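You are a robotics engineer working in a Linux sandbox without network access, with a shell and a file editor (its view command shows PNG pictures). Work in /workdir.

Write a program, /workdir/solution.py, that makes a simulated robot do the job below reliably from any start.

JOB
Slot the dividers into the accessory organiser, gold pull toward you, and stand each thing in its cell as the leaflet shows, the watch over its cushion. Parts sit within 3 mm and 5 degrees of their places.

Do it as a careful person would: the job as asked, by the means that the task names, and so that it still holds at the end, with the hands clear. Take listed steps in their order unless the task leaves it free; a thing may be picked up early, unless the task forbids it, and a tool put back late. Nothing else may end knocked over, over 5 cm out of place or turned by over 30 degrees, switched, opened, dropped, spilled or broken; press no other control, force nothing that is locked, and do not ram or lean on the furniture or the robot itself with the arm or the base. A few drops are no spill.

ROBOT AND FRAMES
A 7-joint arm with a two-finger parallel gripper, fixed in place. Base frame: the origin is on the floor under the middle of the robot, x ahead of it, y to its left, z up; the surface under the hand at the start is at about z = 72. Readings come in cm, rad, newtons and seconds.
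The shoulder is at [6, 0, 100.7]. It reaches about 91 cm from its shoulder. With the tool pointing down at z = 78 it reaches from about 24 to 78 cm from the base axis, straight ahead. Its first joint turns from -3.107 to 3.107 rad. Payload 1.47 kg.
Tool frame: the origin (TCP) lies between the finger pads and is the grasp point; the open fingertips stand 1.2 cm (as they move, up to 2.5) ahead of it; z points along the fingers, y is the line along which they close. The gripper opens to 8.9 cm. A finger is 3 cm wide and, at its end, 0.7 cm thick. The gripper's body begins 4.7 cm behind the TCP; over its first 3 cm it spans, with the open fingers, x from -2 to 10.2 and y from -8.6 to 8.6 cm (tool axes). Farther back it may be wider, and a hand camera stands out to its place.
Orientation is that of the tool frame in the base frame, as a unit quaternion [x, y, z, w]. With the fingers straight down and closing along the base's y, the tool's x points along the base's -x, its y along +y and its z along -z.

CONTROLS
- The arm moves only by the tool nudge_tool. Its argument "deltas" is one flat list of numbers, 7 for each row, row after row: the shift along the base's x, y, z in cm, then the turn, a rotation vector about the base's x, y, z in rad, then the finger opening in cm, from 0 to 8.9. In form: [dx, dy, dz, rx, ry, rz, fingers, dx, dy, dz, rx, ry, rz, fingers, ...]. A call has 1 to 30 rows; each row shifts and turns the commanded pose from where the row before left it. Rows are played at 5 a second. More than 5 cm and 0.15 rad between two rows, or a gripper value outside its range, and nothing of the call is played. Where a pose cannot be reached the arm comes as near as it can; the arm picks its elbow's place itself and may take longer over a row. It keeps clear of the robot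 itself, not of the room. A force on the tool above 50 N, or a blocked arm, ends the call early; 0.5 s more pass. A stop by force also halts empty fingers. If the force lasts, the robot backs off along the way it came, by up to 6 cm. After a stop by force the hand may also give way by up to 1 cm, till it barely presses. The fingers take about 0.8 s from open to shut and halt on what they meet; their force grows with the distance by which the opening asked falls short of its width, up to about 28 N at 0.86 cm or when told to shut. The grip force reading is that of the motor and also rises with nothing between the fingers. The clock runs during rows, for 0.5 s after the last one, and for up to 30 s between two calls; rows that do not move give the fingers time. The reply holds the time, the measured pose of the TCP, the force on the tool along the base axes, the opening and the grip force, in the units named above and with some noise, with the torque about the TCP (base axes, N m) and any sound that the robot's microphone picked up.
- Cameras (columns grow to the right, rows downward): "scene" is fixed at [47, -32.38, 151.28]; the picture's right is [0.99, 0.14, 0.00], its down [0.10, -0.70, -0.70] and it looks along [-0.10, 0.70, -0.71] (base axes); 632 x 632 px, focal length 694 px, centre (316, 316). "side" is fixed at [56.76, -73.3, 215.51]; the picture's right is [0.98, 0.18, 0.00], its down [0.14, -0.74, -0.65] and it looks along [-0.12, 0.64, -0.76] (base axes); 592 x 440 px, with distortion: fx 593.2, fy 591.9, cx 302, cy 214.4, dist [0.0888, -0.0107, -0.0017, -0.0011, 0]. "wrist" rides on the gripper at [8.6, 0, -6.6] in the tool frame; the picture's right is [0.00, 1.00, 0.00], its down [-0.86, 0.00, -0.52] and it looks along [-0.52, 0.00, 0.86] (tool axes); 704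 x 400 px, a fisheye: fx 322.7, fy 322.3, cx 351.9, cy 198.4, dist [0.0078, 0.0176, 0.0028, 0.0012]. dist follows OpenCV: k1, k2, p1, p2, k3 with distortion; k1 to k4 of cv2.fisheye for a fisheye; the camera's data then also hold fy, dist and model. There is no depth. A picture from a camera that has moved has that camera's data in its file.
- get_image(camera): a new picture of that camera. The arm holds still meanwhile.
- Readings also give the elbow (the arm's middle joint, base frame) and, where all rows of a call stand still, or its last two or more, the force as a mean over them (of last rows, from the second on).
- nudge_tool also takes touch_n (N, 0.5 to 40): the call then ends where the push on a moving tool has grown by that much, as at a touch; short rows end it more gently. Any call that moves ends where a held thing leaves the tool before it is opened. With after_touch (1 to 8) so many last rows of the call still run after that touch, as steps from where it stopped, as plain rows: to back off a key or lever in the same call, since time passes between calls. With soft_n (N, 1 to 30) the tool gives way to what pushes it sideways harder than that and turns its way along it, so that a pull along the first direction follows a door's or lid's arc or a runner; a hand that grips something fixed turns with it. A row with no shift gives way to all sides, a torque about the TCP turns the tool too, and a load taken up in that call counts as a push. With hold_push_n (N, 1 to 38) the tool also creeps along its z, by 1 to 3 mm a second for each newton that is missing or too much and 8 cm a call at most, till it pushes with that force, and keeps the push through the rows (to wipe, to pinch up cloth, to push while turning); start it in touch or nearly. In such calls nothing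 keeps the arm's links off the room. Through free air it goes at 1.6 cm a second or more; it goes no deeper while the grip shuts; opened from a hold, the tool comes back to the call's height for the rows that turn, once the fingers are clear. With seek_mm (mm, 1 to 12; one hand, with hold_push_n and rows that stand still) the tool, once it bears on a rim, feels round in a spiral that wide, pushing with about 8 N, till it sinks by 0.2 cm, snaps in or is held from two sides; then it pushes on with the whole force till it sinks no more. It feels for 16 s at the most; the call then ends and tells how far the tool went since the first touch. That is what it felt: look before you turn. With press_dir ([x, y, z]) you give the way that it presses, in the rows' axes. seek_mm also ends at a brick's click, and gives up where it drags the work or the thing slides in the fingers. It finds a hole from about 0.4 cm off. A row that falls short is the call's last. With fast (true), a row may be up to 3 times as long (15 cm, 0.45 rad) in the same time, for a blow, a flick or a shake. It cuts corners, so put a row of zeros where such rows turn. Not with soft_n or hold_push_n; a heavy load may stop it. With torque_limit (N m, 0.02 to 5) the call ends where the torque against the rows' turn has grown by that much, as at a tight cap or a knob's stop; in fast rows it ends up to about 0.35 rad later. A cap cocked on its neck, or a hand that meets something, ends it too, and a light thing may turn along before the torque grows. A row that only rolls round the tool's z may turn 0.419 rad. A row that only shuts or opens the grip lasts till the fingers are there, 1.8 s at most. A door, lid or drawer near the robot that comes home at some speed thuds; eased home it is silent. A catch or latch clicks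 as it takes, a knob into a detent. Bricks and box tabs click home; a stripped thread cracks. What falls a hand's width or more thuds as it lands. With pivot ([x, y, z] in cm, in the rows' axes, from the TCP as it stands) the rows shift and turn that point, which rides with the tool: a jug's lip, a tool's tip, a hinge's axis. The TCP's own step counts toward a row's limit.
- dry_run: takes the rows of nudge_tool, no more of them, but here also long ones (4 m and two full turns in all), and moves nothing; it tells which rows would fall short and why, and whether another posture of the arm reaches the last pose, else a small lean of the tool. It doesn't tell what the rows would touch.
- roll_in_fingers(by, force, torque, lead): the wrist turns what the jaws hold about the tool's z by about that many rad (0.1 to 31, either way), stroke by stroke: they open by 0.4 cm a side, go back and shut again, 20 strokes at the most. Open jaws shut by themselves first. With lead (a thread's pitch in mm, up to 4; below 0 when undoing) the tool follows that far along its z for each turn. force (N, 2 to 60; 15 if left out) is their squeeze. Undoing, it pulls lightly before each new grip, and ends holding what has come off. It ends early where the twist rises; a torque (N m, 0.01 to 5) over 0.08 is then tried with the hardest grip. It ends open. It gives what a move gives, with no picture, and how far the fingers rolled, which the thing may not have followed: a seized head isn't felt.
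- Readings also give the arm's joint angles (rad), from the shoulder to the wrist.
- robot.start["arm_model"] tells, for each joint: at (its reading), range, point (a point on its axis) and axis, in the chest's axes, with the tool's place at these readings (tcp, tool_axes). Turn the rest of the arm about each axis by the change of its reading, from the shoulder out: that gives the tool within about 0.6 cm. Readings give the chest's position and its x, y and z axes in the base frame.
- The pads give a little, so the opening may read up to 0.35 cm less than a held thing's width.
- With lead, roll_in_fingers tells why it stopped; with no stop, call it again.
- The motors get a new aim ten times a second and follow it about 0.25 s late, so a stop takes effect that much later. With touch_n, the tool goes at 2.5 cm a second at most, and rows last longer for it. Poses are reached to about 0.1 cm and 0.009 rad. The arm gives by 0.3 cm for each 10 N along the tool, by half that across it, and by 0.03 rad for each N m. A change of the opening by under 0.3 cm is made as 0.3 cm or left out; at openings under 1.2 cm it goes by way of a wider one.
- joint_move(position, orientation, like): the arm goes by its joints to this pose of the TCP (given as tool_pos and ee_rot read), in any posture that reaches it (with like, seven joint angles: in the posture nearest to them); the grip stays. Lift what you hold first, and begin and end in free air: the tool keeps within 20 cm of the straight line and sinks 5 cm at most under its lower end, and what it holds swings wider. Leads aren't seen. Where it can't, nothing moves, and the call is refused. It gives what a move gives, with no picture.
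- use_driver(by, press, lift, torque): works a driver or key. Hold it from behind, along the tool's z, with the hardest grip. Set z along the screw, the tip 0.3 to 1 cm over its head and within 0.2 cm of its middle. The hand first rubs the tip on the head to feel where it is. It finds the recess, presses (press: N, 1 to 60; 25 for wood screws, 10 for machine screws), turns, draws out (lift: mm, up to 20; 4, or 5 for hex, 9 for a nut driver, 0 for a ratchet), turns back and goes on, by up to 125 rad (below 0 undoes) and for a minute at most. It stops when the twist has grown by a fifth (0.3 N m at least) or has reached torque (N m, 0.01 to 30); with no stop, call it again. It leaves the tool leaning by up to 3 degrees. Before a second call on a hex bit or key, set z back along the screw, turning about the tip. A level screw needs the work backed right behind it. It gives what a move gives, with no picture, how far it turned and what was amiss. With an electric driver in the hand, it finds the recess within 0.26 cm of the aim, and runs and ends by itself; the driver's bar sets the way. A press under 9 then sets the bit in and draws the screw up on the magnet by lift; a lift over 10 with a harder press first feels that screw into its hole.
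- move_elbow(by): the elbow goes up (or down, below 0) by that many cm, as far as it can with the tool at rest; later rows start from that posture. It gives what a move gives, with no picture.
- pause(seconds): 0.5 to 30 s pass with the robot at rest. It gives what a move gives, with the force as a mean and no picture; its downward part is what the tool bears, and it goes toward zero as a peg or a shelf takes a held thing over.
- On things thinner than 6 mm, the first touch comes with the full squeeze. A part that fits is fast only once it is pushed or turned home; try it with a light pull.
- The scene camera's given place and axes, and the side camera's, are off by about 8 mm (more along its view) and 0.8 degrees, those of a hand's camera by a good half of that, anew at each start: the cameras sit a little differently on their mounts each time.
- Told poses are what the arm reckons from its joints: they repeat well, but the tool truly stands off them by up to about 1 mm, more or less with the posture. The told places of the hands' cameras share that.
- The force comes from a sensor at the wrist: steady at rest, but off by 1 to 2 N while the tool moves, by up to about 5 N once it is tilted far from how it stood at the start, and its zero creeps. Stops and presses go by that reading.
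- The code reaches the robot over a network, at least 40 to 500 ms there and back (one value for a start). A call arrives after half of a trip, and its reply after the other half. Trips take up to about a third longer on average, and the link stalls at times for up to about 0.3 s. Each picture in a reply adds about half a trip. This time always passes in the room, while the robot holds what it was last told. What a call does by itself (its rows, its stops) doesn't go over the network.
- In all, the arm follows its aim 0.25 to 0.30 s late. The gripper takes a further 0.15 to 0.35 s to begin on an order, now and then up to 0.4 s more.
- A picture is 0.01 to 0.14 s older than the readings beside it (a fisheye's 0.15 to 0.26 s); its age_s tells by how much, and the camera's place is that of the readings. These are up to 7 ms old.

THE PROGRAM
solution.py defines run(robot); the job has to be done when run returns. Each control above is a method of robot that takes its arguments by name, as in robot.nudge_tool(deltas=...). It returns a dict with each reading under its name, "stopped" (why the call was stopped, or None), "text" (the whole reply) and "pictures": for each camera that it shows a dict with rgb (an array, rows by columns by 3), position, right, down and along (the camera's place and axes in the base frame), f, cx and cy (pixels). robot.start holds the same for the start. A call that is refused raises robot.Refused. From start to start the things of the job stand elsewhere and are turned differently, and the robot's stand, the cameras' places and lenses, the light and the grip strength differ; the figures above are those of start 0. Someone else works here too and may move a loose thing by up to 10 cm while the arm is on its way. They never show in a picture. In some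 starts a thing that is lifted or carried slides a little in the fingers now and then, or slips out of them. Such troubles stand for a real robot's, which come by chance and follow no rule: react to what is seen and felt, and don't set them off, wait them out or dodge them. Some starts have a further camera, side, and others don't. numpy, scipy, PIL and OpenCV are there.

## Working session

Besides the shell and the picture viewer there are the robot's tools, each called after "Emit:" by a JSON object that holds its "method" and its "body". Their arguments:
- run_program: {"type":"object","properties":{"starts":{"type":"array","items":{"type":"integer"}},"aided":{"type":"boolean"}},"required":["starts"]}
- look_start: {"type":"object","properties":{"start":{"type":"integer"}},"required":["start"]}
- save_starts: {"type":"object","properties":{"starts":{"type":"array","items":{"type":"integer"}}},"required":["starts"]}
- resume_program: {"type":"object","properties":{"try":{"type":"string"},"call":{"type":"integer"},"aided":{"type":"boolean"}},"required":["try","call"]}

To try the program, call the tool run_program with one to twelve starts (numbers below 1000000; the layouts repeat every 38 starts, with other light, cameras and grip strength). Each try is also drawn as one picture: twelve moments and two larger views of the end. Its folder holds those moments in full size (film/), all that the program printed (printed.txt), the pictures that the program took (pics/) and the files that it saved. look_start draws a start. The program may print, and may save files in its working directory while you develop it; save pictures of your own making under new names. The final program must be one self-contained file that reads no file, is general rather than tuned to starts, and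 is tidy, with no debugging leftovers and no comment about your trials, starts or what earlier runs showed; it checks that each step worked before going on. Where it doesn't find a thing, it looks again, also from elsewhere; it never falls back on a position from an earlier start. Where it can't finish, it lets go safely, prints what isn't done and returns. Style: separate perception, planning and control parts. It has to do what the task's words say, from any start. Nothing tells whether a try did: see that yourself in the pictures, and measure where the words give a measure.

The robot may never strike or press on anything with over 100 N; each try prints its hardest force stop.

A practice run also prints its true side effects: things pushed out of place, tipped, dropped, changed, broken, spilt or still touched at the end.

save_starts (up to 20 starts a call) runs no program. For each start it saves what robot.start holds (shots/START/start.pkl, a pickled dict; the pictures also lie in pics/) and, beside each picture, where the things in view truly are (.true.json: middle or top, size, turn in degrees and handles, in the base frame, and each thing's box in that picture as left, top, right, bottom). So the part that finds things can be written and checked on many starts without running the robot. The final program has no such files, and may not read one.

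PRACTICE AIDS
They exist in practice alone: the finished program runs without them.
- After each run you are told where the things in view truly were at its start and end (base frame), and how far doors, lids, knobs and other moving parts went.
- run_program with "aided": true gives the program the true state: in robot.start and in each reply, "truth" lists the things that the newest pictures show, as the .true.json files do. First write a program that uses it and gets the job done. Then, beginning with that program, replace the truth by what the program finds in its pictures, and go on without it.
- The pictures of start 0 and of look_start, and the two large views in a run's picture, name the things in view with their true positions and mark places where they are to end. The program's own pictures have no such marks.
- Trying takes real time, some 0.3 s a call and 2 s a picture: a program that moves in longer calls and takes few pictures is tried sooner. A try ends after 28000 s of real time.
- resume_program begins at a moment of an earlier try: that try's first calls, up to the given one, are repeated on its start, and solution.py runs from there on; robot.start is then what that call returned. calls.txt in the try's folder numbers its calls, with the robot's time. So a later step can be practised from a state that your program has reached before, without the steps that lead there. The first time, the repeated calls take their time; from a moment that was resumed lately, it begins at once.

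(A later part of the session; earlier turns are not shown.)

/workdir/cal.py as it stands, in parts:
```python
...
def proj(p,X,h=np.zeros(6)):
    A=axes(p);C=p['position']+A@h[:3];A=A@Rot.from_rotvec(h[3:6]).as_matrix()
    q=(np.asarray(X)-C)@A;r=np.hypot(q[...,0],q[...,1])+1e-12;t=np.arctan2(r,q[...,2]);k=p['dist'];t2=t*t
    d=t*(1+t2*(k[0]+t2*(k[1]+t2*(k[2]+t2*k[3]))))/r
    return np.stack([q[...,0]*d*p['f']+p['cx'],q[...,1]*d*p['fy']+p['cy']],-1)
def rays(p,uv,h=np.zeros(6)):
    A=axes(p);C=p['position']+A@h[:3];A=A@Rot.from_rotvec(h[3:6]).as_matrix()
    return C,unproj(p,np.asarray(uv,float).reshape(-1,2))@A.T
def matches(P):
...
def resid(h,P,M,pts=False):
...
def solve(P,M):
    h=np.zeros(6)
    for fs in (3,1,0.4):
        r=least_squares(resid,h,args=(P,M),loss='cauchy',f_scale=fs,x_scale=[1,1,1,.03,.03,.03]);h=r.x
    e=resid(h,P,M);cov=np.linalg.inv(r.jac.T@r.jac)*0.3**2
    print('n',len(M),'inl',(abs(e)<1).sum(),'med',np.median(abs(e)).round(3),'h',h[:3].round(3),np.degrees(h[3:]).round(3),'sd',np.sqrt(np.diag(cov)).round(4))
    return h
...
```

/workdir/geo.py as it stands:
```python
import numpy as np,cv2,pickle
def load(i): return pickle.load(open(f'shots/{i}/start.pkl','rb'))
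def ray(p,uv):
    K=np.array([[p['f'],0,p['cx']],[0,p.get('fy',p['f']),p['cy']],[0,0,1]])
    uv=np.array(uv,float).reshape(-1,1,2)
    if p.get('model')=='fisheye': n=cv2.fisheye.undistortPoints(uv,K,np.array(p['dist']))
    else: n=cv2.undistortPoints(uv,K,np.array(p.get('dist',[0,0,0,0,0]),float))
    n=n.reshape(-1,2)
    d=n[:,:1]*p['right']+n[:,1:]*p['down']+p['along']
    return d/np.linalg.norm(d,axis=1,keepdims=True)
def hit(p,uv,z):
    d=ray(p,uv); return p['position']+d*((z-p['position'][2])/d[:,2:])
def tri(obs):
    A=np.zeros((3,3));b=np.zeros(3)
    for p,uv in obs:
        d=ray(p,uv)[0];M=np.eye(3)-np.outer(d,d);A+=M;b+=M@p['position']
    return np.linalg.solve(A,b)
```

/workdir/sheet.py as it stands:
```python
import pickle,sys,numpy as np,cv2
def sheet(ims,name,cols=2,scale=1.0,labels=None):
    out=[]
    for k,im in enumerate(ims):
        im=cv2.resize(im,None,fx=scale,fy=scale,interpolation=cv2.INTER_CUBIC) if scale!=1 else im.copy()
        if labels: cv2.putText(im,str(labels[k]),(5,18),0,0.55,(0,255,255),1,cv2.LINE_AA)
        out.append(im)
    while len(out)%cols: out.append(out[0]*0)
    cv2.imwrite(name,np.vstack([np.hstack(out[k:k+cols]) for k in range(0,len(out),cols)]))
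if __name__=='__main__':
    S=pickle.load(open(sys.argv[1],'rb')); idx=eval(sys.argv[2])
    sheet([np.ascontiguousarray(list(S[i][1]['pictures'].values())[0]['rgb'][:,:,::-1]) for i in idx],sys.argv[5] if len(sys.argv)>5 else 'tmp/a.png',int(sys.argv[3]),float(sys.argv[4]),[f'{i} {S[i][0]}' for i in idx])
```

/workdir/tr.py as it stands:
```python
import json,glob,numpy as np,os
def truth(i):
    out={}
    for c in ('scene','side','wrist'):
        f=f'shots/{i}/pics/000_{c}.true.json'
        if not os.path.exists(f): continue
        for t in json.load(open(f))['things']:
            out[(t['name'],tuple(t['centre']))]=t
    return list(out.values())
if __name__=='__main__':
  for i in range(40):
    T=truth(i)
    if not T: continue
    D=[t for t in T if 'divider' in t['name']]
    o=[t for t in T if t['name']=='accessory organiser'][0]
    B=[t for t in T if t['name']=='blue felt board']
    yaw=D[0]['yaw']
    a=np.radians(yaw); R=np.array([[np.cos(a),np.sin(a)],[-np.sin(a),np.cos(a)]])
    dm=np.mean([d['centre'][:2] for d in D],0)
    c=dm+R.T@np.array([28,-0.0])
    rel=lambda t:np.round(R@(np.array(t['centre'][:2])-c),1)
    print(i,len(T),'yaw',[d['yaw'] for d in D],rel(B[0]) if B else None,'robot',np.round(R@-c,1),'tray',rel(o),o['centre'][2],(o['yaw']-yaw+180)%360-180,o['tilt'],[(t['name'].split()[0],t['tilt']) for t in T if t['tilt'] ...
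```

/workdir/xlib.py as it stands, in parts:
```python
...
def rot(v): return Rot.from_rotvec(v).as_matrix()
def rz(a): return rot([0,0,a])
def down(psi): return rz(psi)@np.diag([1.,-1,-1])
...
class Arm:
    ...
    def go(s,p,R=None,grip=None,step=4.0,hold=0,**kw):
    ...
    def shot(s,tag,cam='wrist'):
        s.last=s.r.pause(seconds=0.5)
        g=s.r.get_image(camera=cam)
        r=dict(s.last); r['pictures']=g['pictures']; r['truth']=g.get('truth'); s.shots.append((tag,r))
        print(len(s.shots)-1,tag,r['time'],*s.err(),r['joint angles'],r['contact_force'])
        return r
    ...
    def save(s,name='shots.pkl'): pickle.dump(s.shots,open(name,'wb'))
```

```bash
cd /workdir; F=runs/007_start14/shots.pkl; python3 cal.py $F "[range(9),[0,2,4,5,6,7,8],list(range(9))+list(range(15,30)),range(30,57)]"; python3 sheet.py $F "[18,20,22,23]" 2 1.35;python3 sheet.py $F "[24,26,29,13]" 2 1.35 tmp/b.png
```

```text
n 2276 inl 1725 med 0.322 h [-0.189 -0.219 -0.008] [-0.078  0.36  -0.102] sd [0.0069 0.0114 0.0218 0.0002 0.0002 0.0002]
1.4294025897979736
n 1055 inl 747 med 0.375 h [-0.177 -0.185  0.083] [-0.057  0.352 -0.111] sd [0.0114 0.0222 0.0415 0.0003 0.0002 0.0002]
0.8921337127685547
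n 4329 inl 2996 med 0.39 h [-0.191 -0.222  0.018] [-0.086  0.343 -0.084] sd [0.0039 0.0068 0.0083 0.0001 0.0001 0.0001]
3.6876747608184814
n 5086 inl 3865 med 0.261 h [-0.186 -1.947  2.826] [-0.145  0.3    0.068] sd [3.800e-03 4.168e-01 6.890e-01 1.000e-04 1.000e-04 2.000e-04]
4.412928104400635
```

View /workdir/tmp/a.png

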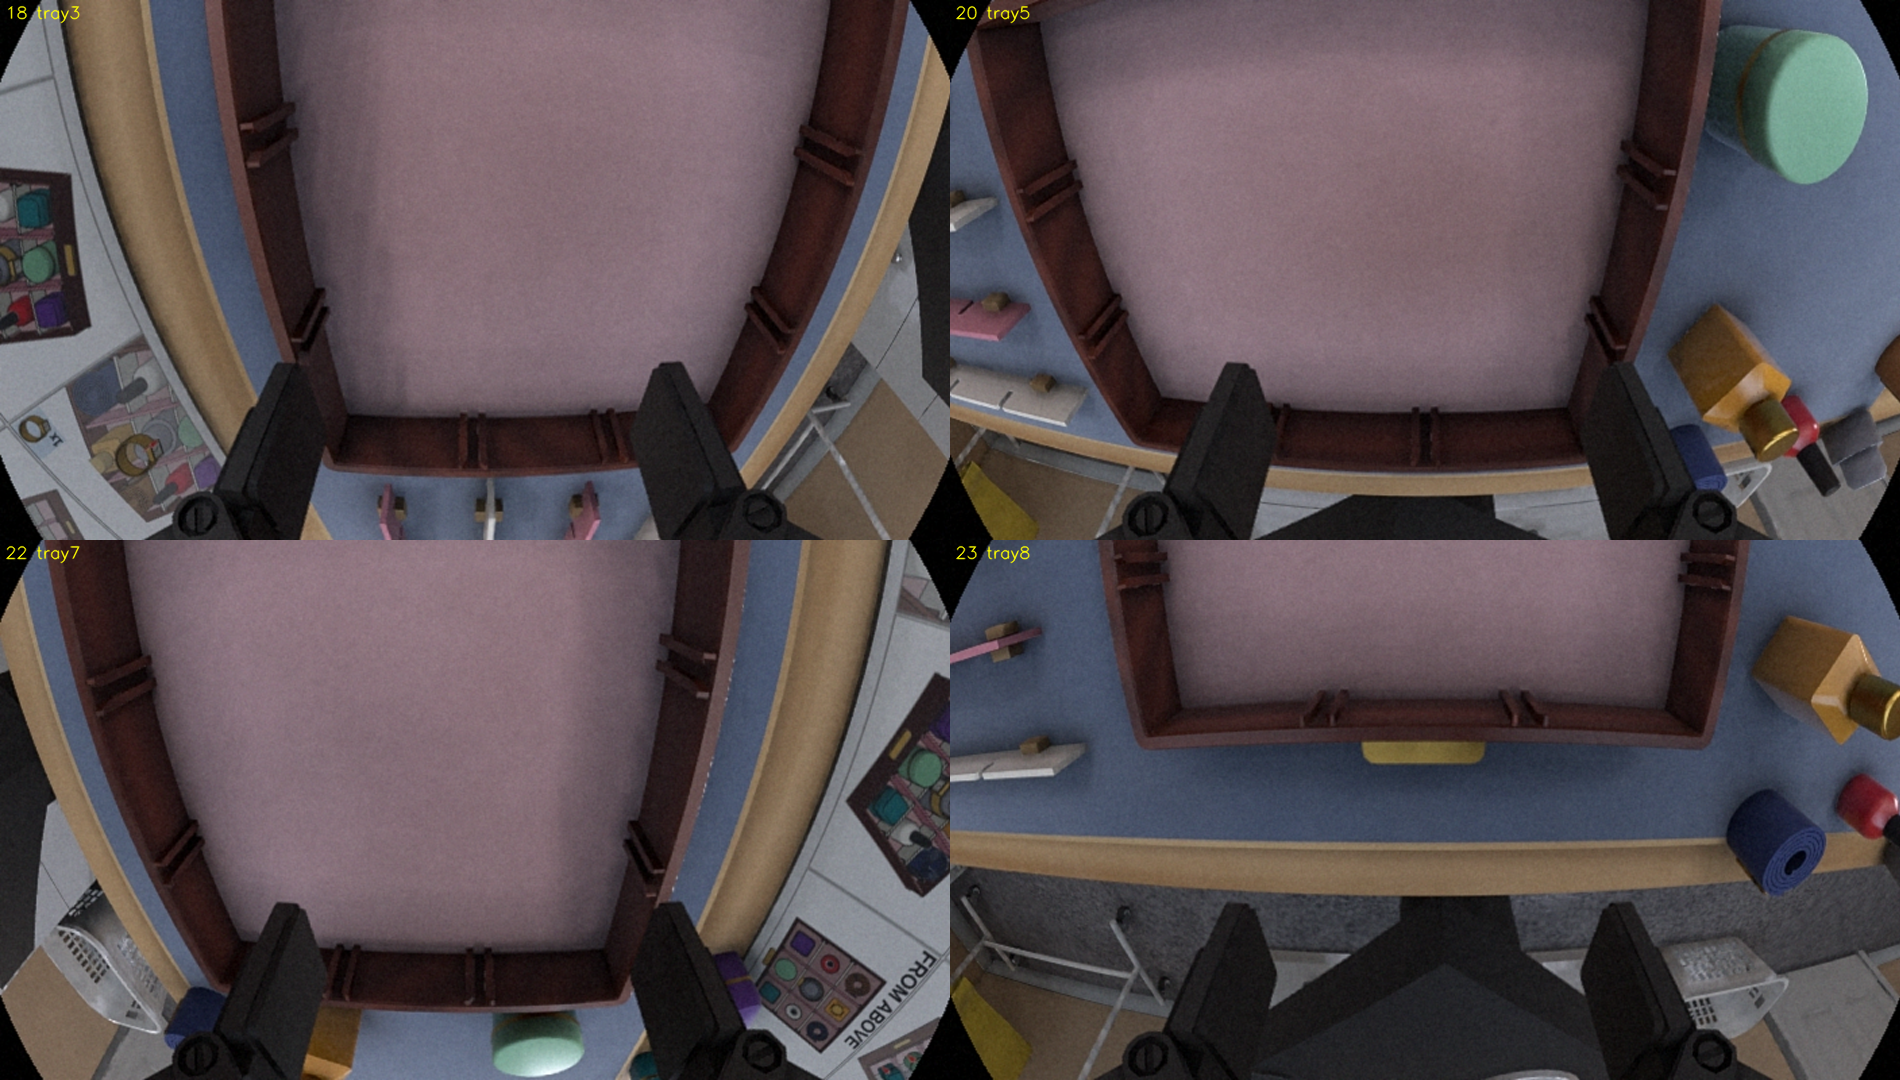

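View /workdir/tmp/b.png

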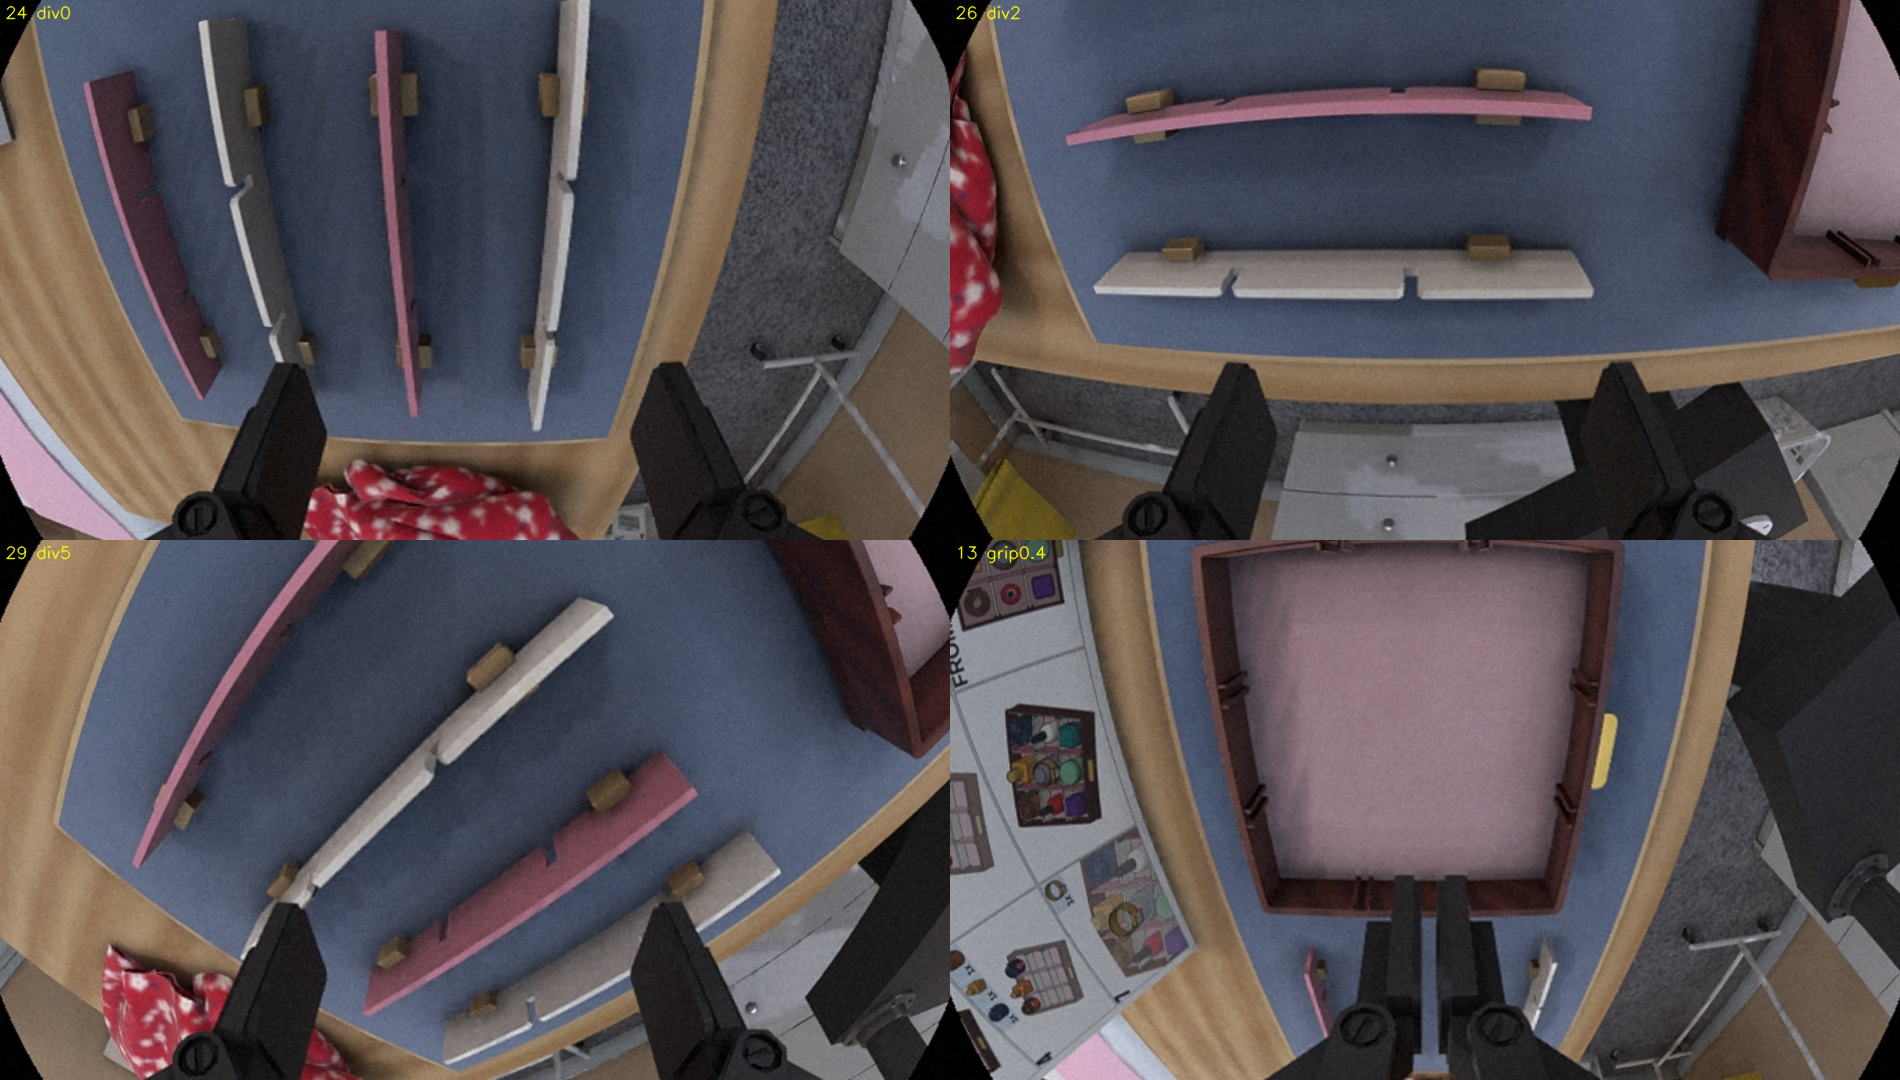

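```bash
cd /workdir; python3 - <<'E'
import pickle,numpy as np,cv2
from cal import *
from sheet import sheet
from tr import truth
S=pickle.load(open('runs/007_start14/shots.pkl','rb'))
h=np.r_[-0.19,-0.22,0.0,np.radians([-0.08,0.35,-0.09])]
T={t['name']:t for t in truth(14)}
ims=[];lab=[]
def crop(p,uv,r=65,g=0.7):
    im=cv2.getRectSubPix(p['rgb'],(2*r,2*r),tuple(map(float,uv)))
    im=(255*(im/255.)**g).astype('u1')
    return cv2.resize(im[:,:,::-1],(310,310),interpolation=cv2.INTER_CUBIC)
for k in range(30,57):
    p=S[k][1]['pictures']['wrist'];t=T[S[k][0]]
    ims.append(crop(p,proj(p,t['centre'],h),75));lab.append(f"{k} {t['yaw']}")
for k,uv in [(18,(195,100)),(22,(505,92)),(22,(355,320))]:
    ims.append(crop(S[k][1]['pictures']['wrist'],uv,35,0.5));lab.append(k)
sheet(ims,'tmp/a.png',6,1,lab)
E
```

```text
(no output)
```

View /workdir/tmp/a.png

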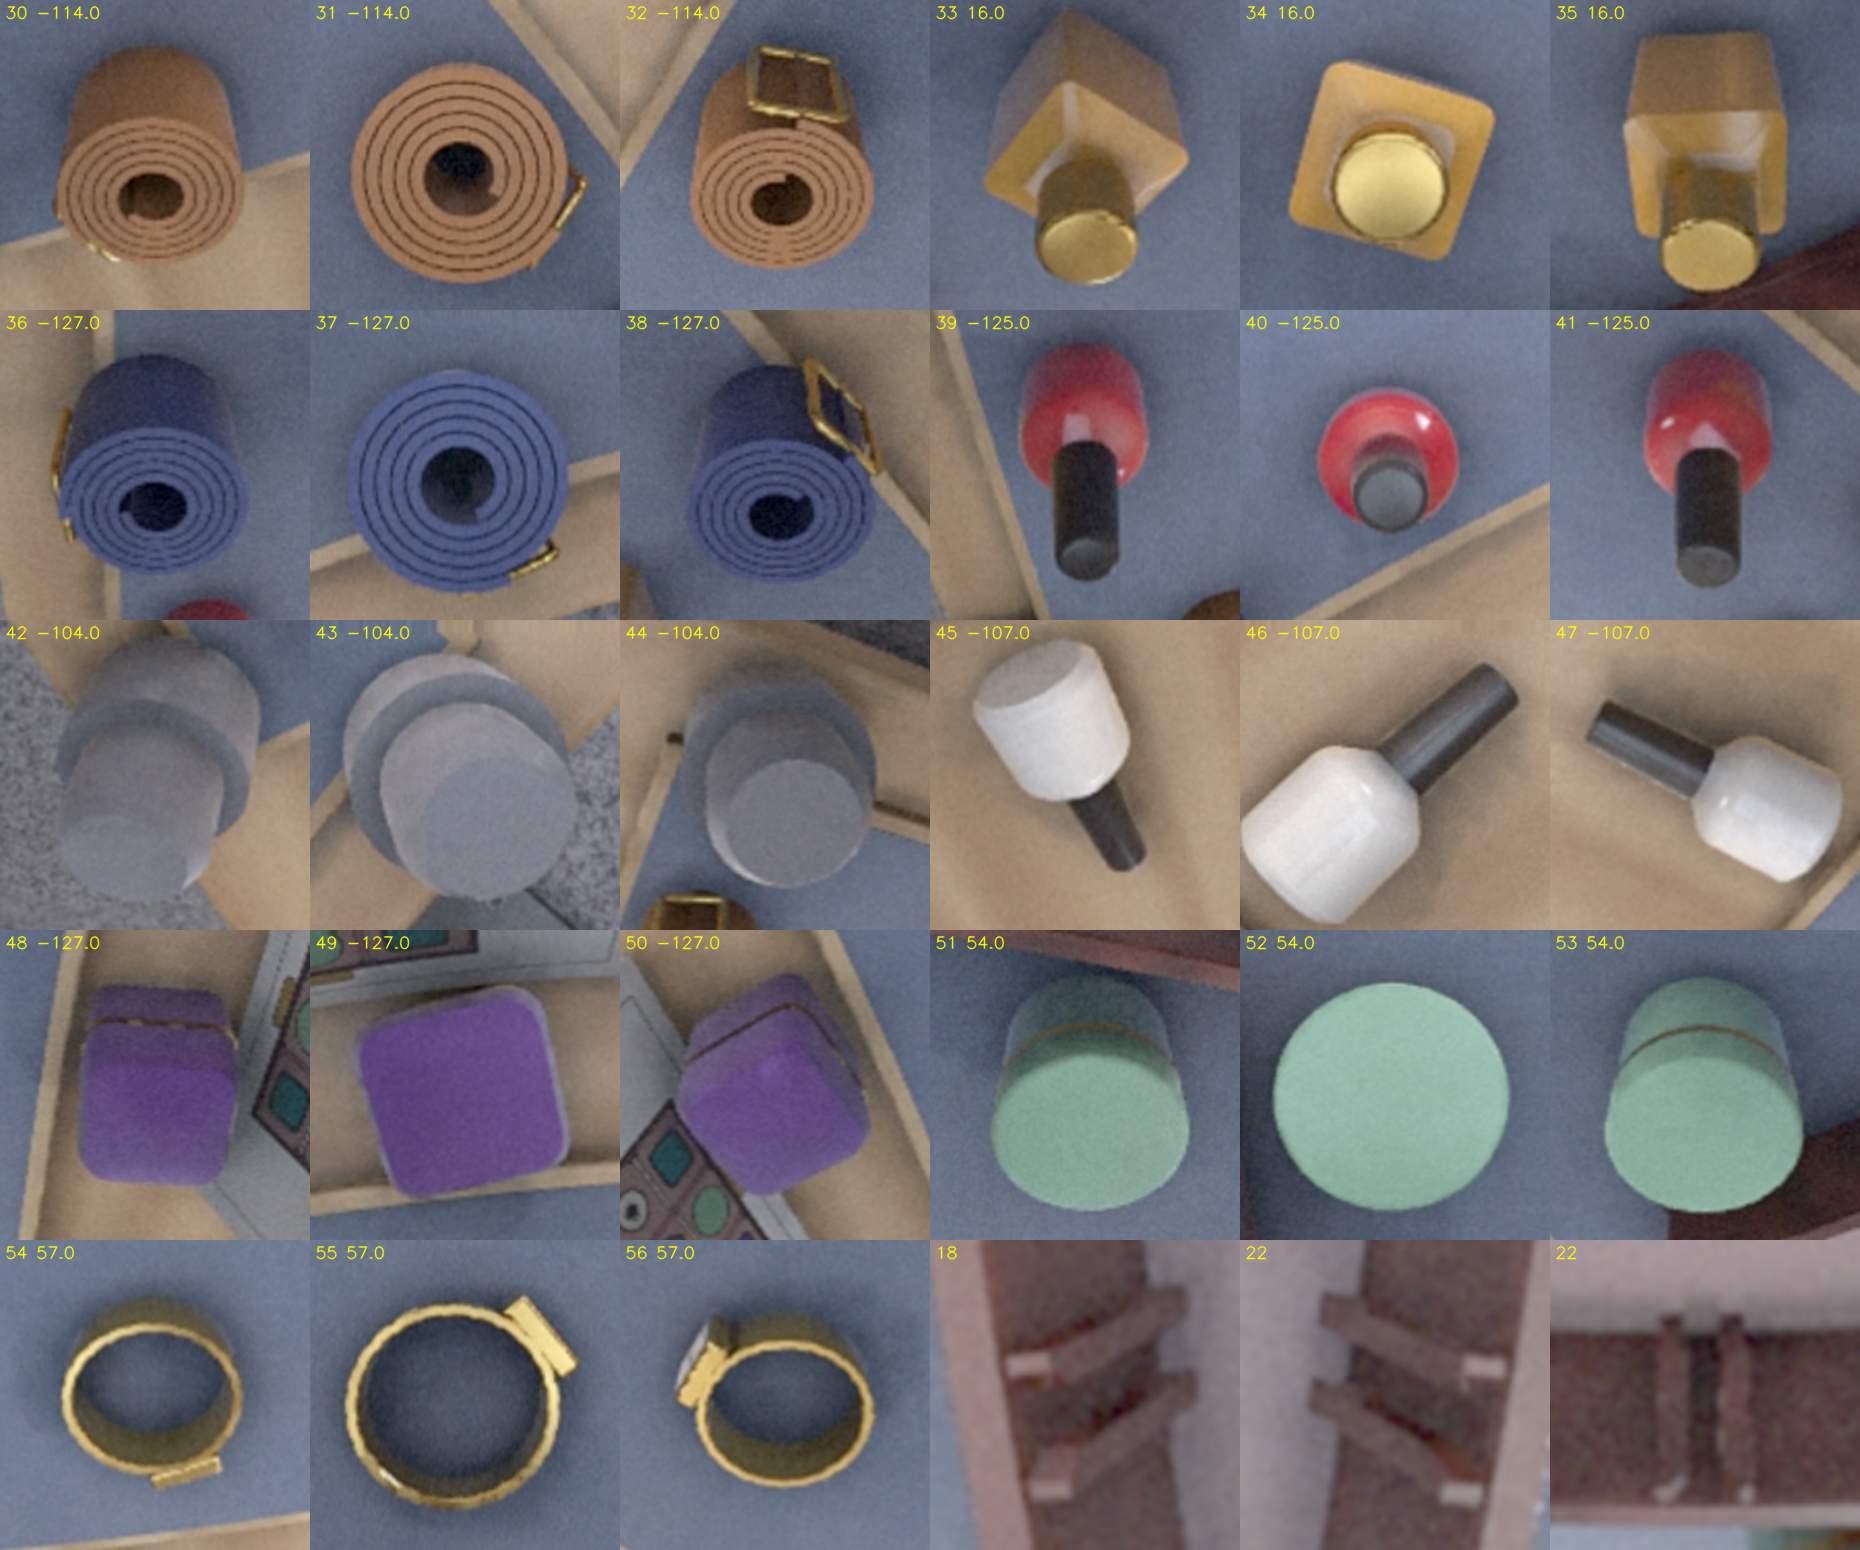

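```bash
cd /workdir; python3 - <<'E'
import pickle,numpy as np,cv2
from cal import *
S=pickle.load(open('runs/006_start2/shots.pkl','rb'))
P=[S[i][1]['pictures']['wrist'] for i in range(13)]
M=matches(P);h=solve(P,M);X,t=resid(h,P,M,True);e=resid(h,P,M)
a=np.radians(-45);B=Rot.from_rotvec([0,0,a]).as_matrix();c=np.array([28.6,42.8,0])
Y=(X-c)@B
g=(abs(e)<0.5)&(abs(Y[:,0])<25)&(Y[:,1]>18)&(Y[:,1]<40)&(Y[:,2]>73)&(Y[:,2]<105)
Y=Y[g];print(len(Y))
r=least_squares(lambda w:w[0]+w[1]*Y[:,0]+w[2]*(Y[:,2]-72)-Y[:,1],[20,0,0.4],loss='cauchy',f_scale=0.1);w=r.x;print(w,np.degrees(np.arctan(w[1:])))
def onleaf(k,uv):
    C,d=rays(P[k],uv,h);C=(C-c)@B;d=(d@B)[0]
    f=lambda p:w[0]+w[1]*p[0]+w[2]*(p[2]-72)-p[1]
    s=-f(C)/(f(C+d)-f(C));return (C+s*d).round(2)
print('above',onleaf(11,(347/1.3,260/1.3)),'full',onleaf(11,(560/1.3,300/1.3)),'7',onleaf(8,(418/1.3,232/1.3)),'4',onleaf(8,(400/1.3,345/1.3)),'1',onleaf(8,(380/1.3,458/1.3)))
print('corners',onleaf(8,(30/1.3,94/1.3)),onleaf(8,(523/1.3,192/1.3)),onleaf(11,(236/1.3,150/1.3)))
import geo
p=geo.load(2)['pictures']['scene']
for uv in [(382,42),(579,142)]:
    d=geo.ray(p,uv)[0]@B;C=(p['position']-c)@B
    f=lambda p:w[0]+w[1]*p[0]+w[2]*(p[2]-72)-p[1]
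    print(C-f(C)/(f(C+d)-f(C))*d)
E
```

```text
n 6568 inl 5944 med 0.186 h [-0.033  0.211 -0.434] [-0.264 -0.444 -0.253] sd [0.0077 0.0165 0.0132 0.0001 0.0001 0.0001]
3169
[1.81302742e+01 2.14703048e-04 5.76652928e-01] [1.23015783e-02 2.99700249e+01]
above [15.39 20.81 76.64] full [ 2.33 20.82 76.67] 7 [-11.4   20.86  76.74] 4 [-11.59  24.92  83.78] 1 [-11.5   29.3   91.38]
corners [22.65 18.51 72.65] [-18.89  18.44  72.55] [22.78 18.48 72.59]
[-18.0991213   33.38216088  98.45572733]
[23.26166088 33.40753594 98.48433168]
```

```bash
cd /workdir; cat > x3.py <<'E'
def run(robot):
    A=Arm(robot)
    T=robot.start['truth']
    b=[t for t in T if t['name']=='blue felt board'][0]
    a=np.radians(b['yaw']); B=rz(a); c=np.array(b['centre'][:2]+[0])
    W=lambda x,y,z:c+B@np.array([x,y,z]); D=np.radians
    A.go(W(12,0,98),down(a),grip=0.5)
    A.go(W(12,3,95),down(a-D(60)))
    R=rot(B@[D(35),0,0])@down(a-D(60))
    A.go(W(12,5,94),R)
    def at(x,z,gap): return W(x,18.13+0.5767*(z-72)-gap/0.866,z)
    for tag,x,z in [('above',12,85),('above',12,83.5),('above',10.3,83.7),('full',-1,83.5),('full',-2.7,83.8),('4',-14,89),('4',-15.2,87.5),('7',-14,83.5),('7',-15.7,83.8),('1',-14,95),('6',12,89),('5',-1,89)]:
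        r=A.go(at(x,z,4.3),R,step=2,touch_n=6)
        A.shot(tag)
    A.go(W(12,3,95),R)
    A.save()
E
cat xlib.py x3.py > solution.py
```

```text
(no output)
```

Emit:
{"method": "run_program", "body": {"starts": [2], "aided": true}}

```text
start 2: the program ran to its end; ended at 84 s after 40 calls; force stops 0; side effects: none; picture: runs/008_start2/film.png
truly, at the start (base frame, cm): accessory organiser middle [28.9, 43.0, 75.0], turned -45.0 degrees; long divider middle [1.7, 55.5, 74.4], turned -45.0 degrees; short divider middle [6.3, 60.1, 74.4], turned -45.0 degrees; long divider middle [10.9, 64.7, 74.4], turned -45.0 degrees; short divider middle [15.5, 69.3, 74.4], turned -45.0 degrees; coiled tan belt middle [47.9, 17.5, 74.9], turned 150.0 degrees; amber scent bottle middle [59.3, 30.5, 76.5], turned -55.0 degrees; coiled navy belt middle [51.8, 34.9, 74.9], turned 113.0 degrees; red nail varnish middle [32.6, 12.4, 75.6], turned -133.0 degrees; watch cushion middle [39.2, 31.4, 75.9], turned -36.0 degrees; white nail varnish middle [65.5, 25.5, 76.5], turned -90.0 degrees; purple ring case middle [64.1, 16.7, 75.2], turned 162.0 degrees; green balm pot middle [56.6, 19.6, 75.2], turned 71.0 degrees; teal ring case middle [66.6, 40.1, 74.3], turned -83.0 degrees; gold bangle watch middle [44.5, 3.4, 73.8], turned 94.0 degrees; blue felt board middle [28.6, 42.8, 73.0], turned -45.0 degrees
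truly, at the end (base frame, cm): accessory organiser middle [28.9, 43.0, 75.0], turned -45.0 degrees; long divider middle [1.7, 55.5, 74.4], turned -45.0 degrees; short divider middle [6.3, 60.1, 74.4], turned -45.0 degrees; long divider middle [10.9, 64.7, 74.4], turned -45.0 degrees; short divider middle [15.5, 69.3, 74.4], turned -45.0 degrees; coiled tan belt middle [47.9, 17.5, 74.9], turned 150.0 degrees; amber scent bottle middle [59.3, 30.5, 76.5], turned -55.0 degrees; coiled navy belt middle [51.8, 34.9, 74.9], turned 113.0 degrees; red nail varnish middle [32.6, 12.4, 75.6], turned -133.0 degrees; watch cushion middle [39.2, 31.4, 75.9], turned -36.0 degrees; white nail varnish middle [65.5, 25.5, 76.5], turned -90.0 degrees; purple ring case middle [64.1, 16.7, 75.2], turned 162.0 degrees; green balm pot middle [56.6, 19.6, 75.2], turned 71.0 degrees; teal ring case middle [66.6, 40.1, 74.3], turned -83.0 degrees; gold bangle watch middle [44.5, 3.4, 73.8], turned 94.0 degrees; blue felt board middle [28.6, 42.8, 73.0], turned -45.0 degrees
0 above 19.8 [ 0.09  0.04 -0.2 ] [-0.004 -0.003  0.   ] [0.857, 0.543, -0.045, 1.941, -0.052, 0.047, 2.709] [-0.8, -0.4, -0.1]
1 above 22.7 [ 0.21  0.08 -0.14] [-0.001 -0.003  0.001] [0.864, 0.557, -0.051, 1.974, -0.049, 0.002, 2.709] [-0.8, -0.1, 0.1]
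2 above 25.7 [ 0.14  0.08 -0.13] [-0.004 -0.003  0.   ] [0.932, 0.557, -0.093, 1.967, -0.042, 0.012, 2.742] [-0.8, -0.5, -0.1]
3 full 32.5 [ 0.11  0.06 -0.1 ] [-0.004 -0.003  0.   ] [1.433, 0.651, -0.41, 1.878, 0.295, 0.082, 2.716] [-0.7, -0.5, 0.1]
4 full 35.5 [ 0.18  0.07 -0.15] [-0.004 -0.003  0.   ] [1.48, 0.67, -0.442, 1.847, 0.295, 0.106, 2.751] [-0.6, -0.6, -0.2]
5 4 42.9 [ 0.11  0.05 -0.15] [-0.004 -0.003  0.   ] [1.724, 0.852, -0.679, 1.468, 0.405, 0.429, 2.878] [-0.5, -0.5, -0.1]
6 4 46.0 [ 0.15  0.09 -0.13] [-0.004 -0.003  0.   ] [1.778, 0.89, -0.717, 1.478, 0.473, 0.415, 2.866] [-0.5, -0.6, -0.1]
7 7 50.2 [ 0.14  0.02 -0.18] [-0.004 -0.003  0.   ] [1.813, 0.883, -0.693, 1.627, 0.541, 0.284, 2.81] [-0.7, -0.5, 0.0]
8 7 53.2 [ 0.16  0.03 -0.16] [-0.004 -0.003  0.   ] [1.833, 0.911, -0.712, 1.576, 0.532, 0.321, 2.85] [-0.7, -0.5, -0.1]
9 1 60.7 [ 0.07  0.05 -0.19] [-0.004 -0.003  0.   ] [1.665, 0.911, -0.752, 1.203, 0.466, 0.648, 2.843] [-0.5, -0.5, 0.0]
10 6 73.7 [ 0.07  0.   -0.17] [-0.004 -0.003  0.002] [1.279, 0.593, -0.476, 1.787, 0.686, 0.255, 2.168] [-0.5, -0.6, -0.1]
11 5 81.2 [ 0.11  0.02 -0.15] [-0.004 -0.003  0.002] [1.585, 0.7, -0.637, 1.702, 0.581, 0.3, 2.508] [-0.5, -0.3, 0.0]
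```

```bash
cd /workdir; python3 - <<'E'
import pickle,numpy as np,cv2
from cal import *
from sheet import sheet
S=pickle.load(open('runs/008_start2/shots.pkl','rb'))
h=np.r_[-0.04,0.2,-0.42,np.radians([-0.265,-0.44,-0.25])]
a=np.radians(-45);B=Rot.from_rotvec([0,0,a]).as_matrix();c=np.array([28.6,42.8,0])
def rect(k,x,z,w=6.5,hh=4.6,s=70):
    u,v=np.meshgrid(np.arange(-w,w,1/s),np.arange(hh,-hh,-1/s))
    Z=z+v*0.866;P=np.stack([x+u,18.13+0.5767*(Z-72),Z],-1)@B.T+c
    p=S[k][1]['pictures']['wrist'];uv=proj(p,P,h).astype('f4')
    return cv2.remap(p['rgb'],uv[...,0],uv[...,1],cv2.INTER_LANCZOS4)[:,:,::-1].astype('f4')
def avg(ks,x,z):
    I=[rect(k,x,z) for k in ks];o=I[0].copy()
    for J in I[1:]:
        g=lambda A:cv2.cvtColor(A,cv2.COLOR_BGR2GRAY)
        W=np.eye(2,3,dtype='f4');_,W=cv2.findTransformECC(g(I[0]),g(J),W,cv2.MOTION_AFFINE)
        o+=cv2.warpAffine(J,W,J.shape[1::-1],flags=cv2.INTER_CUBIC+cv2.WARP_INVERSE_MAP,borderMode=cv2.BORDER_REFLECT)
    o/=np.percentile(o,90,axis=(0,1));o=o+0.8*(o-cv2.GaussianBlur(o,(0,0),3))
    return (np.clip(o*0.9,0,1)**0.7*255).astype('u1')
ims=[avg([1,2,0],15.4,76.7),avg([3,4],2.3,76.7),avg([7,8],-11.4,76.7),avg([6,5],-11.5,84)]
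cv2.imwrite('tmp/above.png',ims[0])
sheet(ims,'tmp/a.png',2)
E
```

```text
(no output)
```

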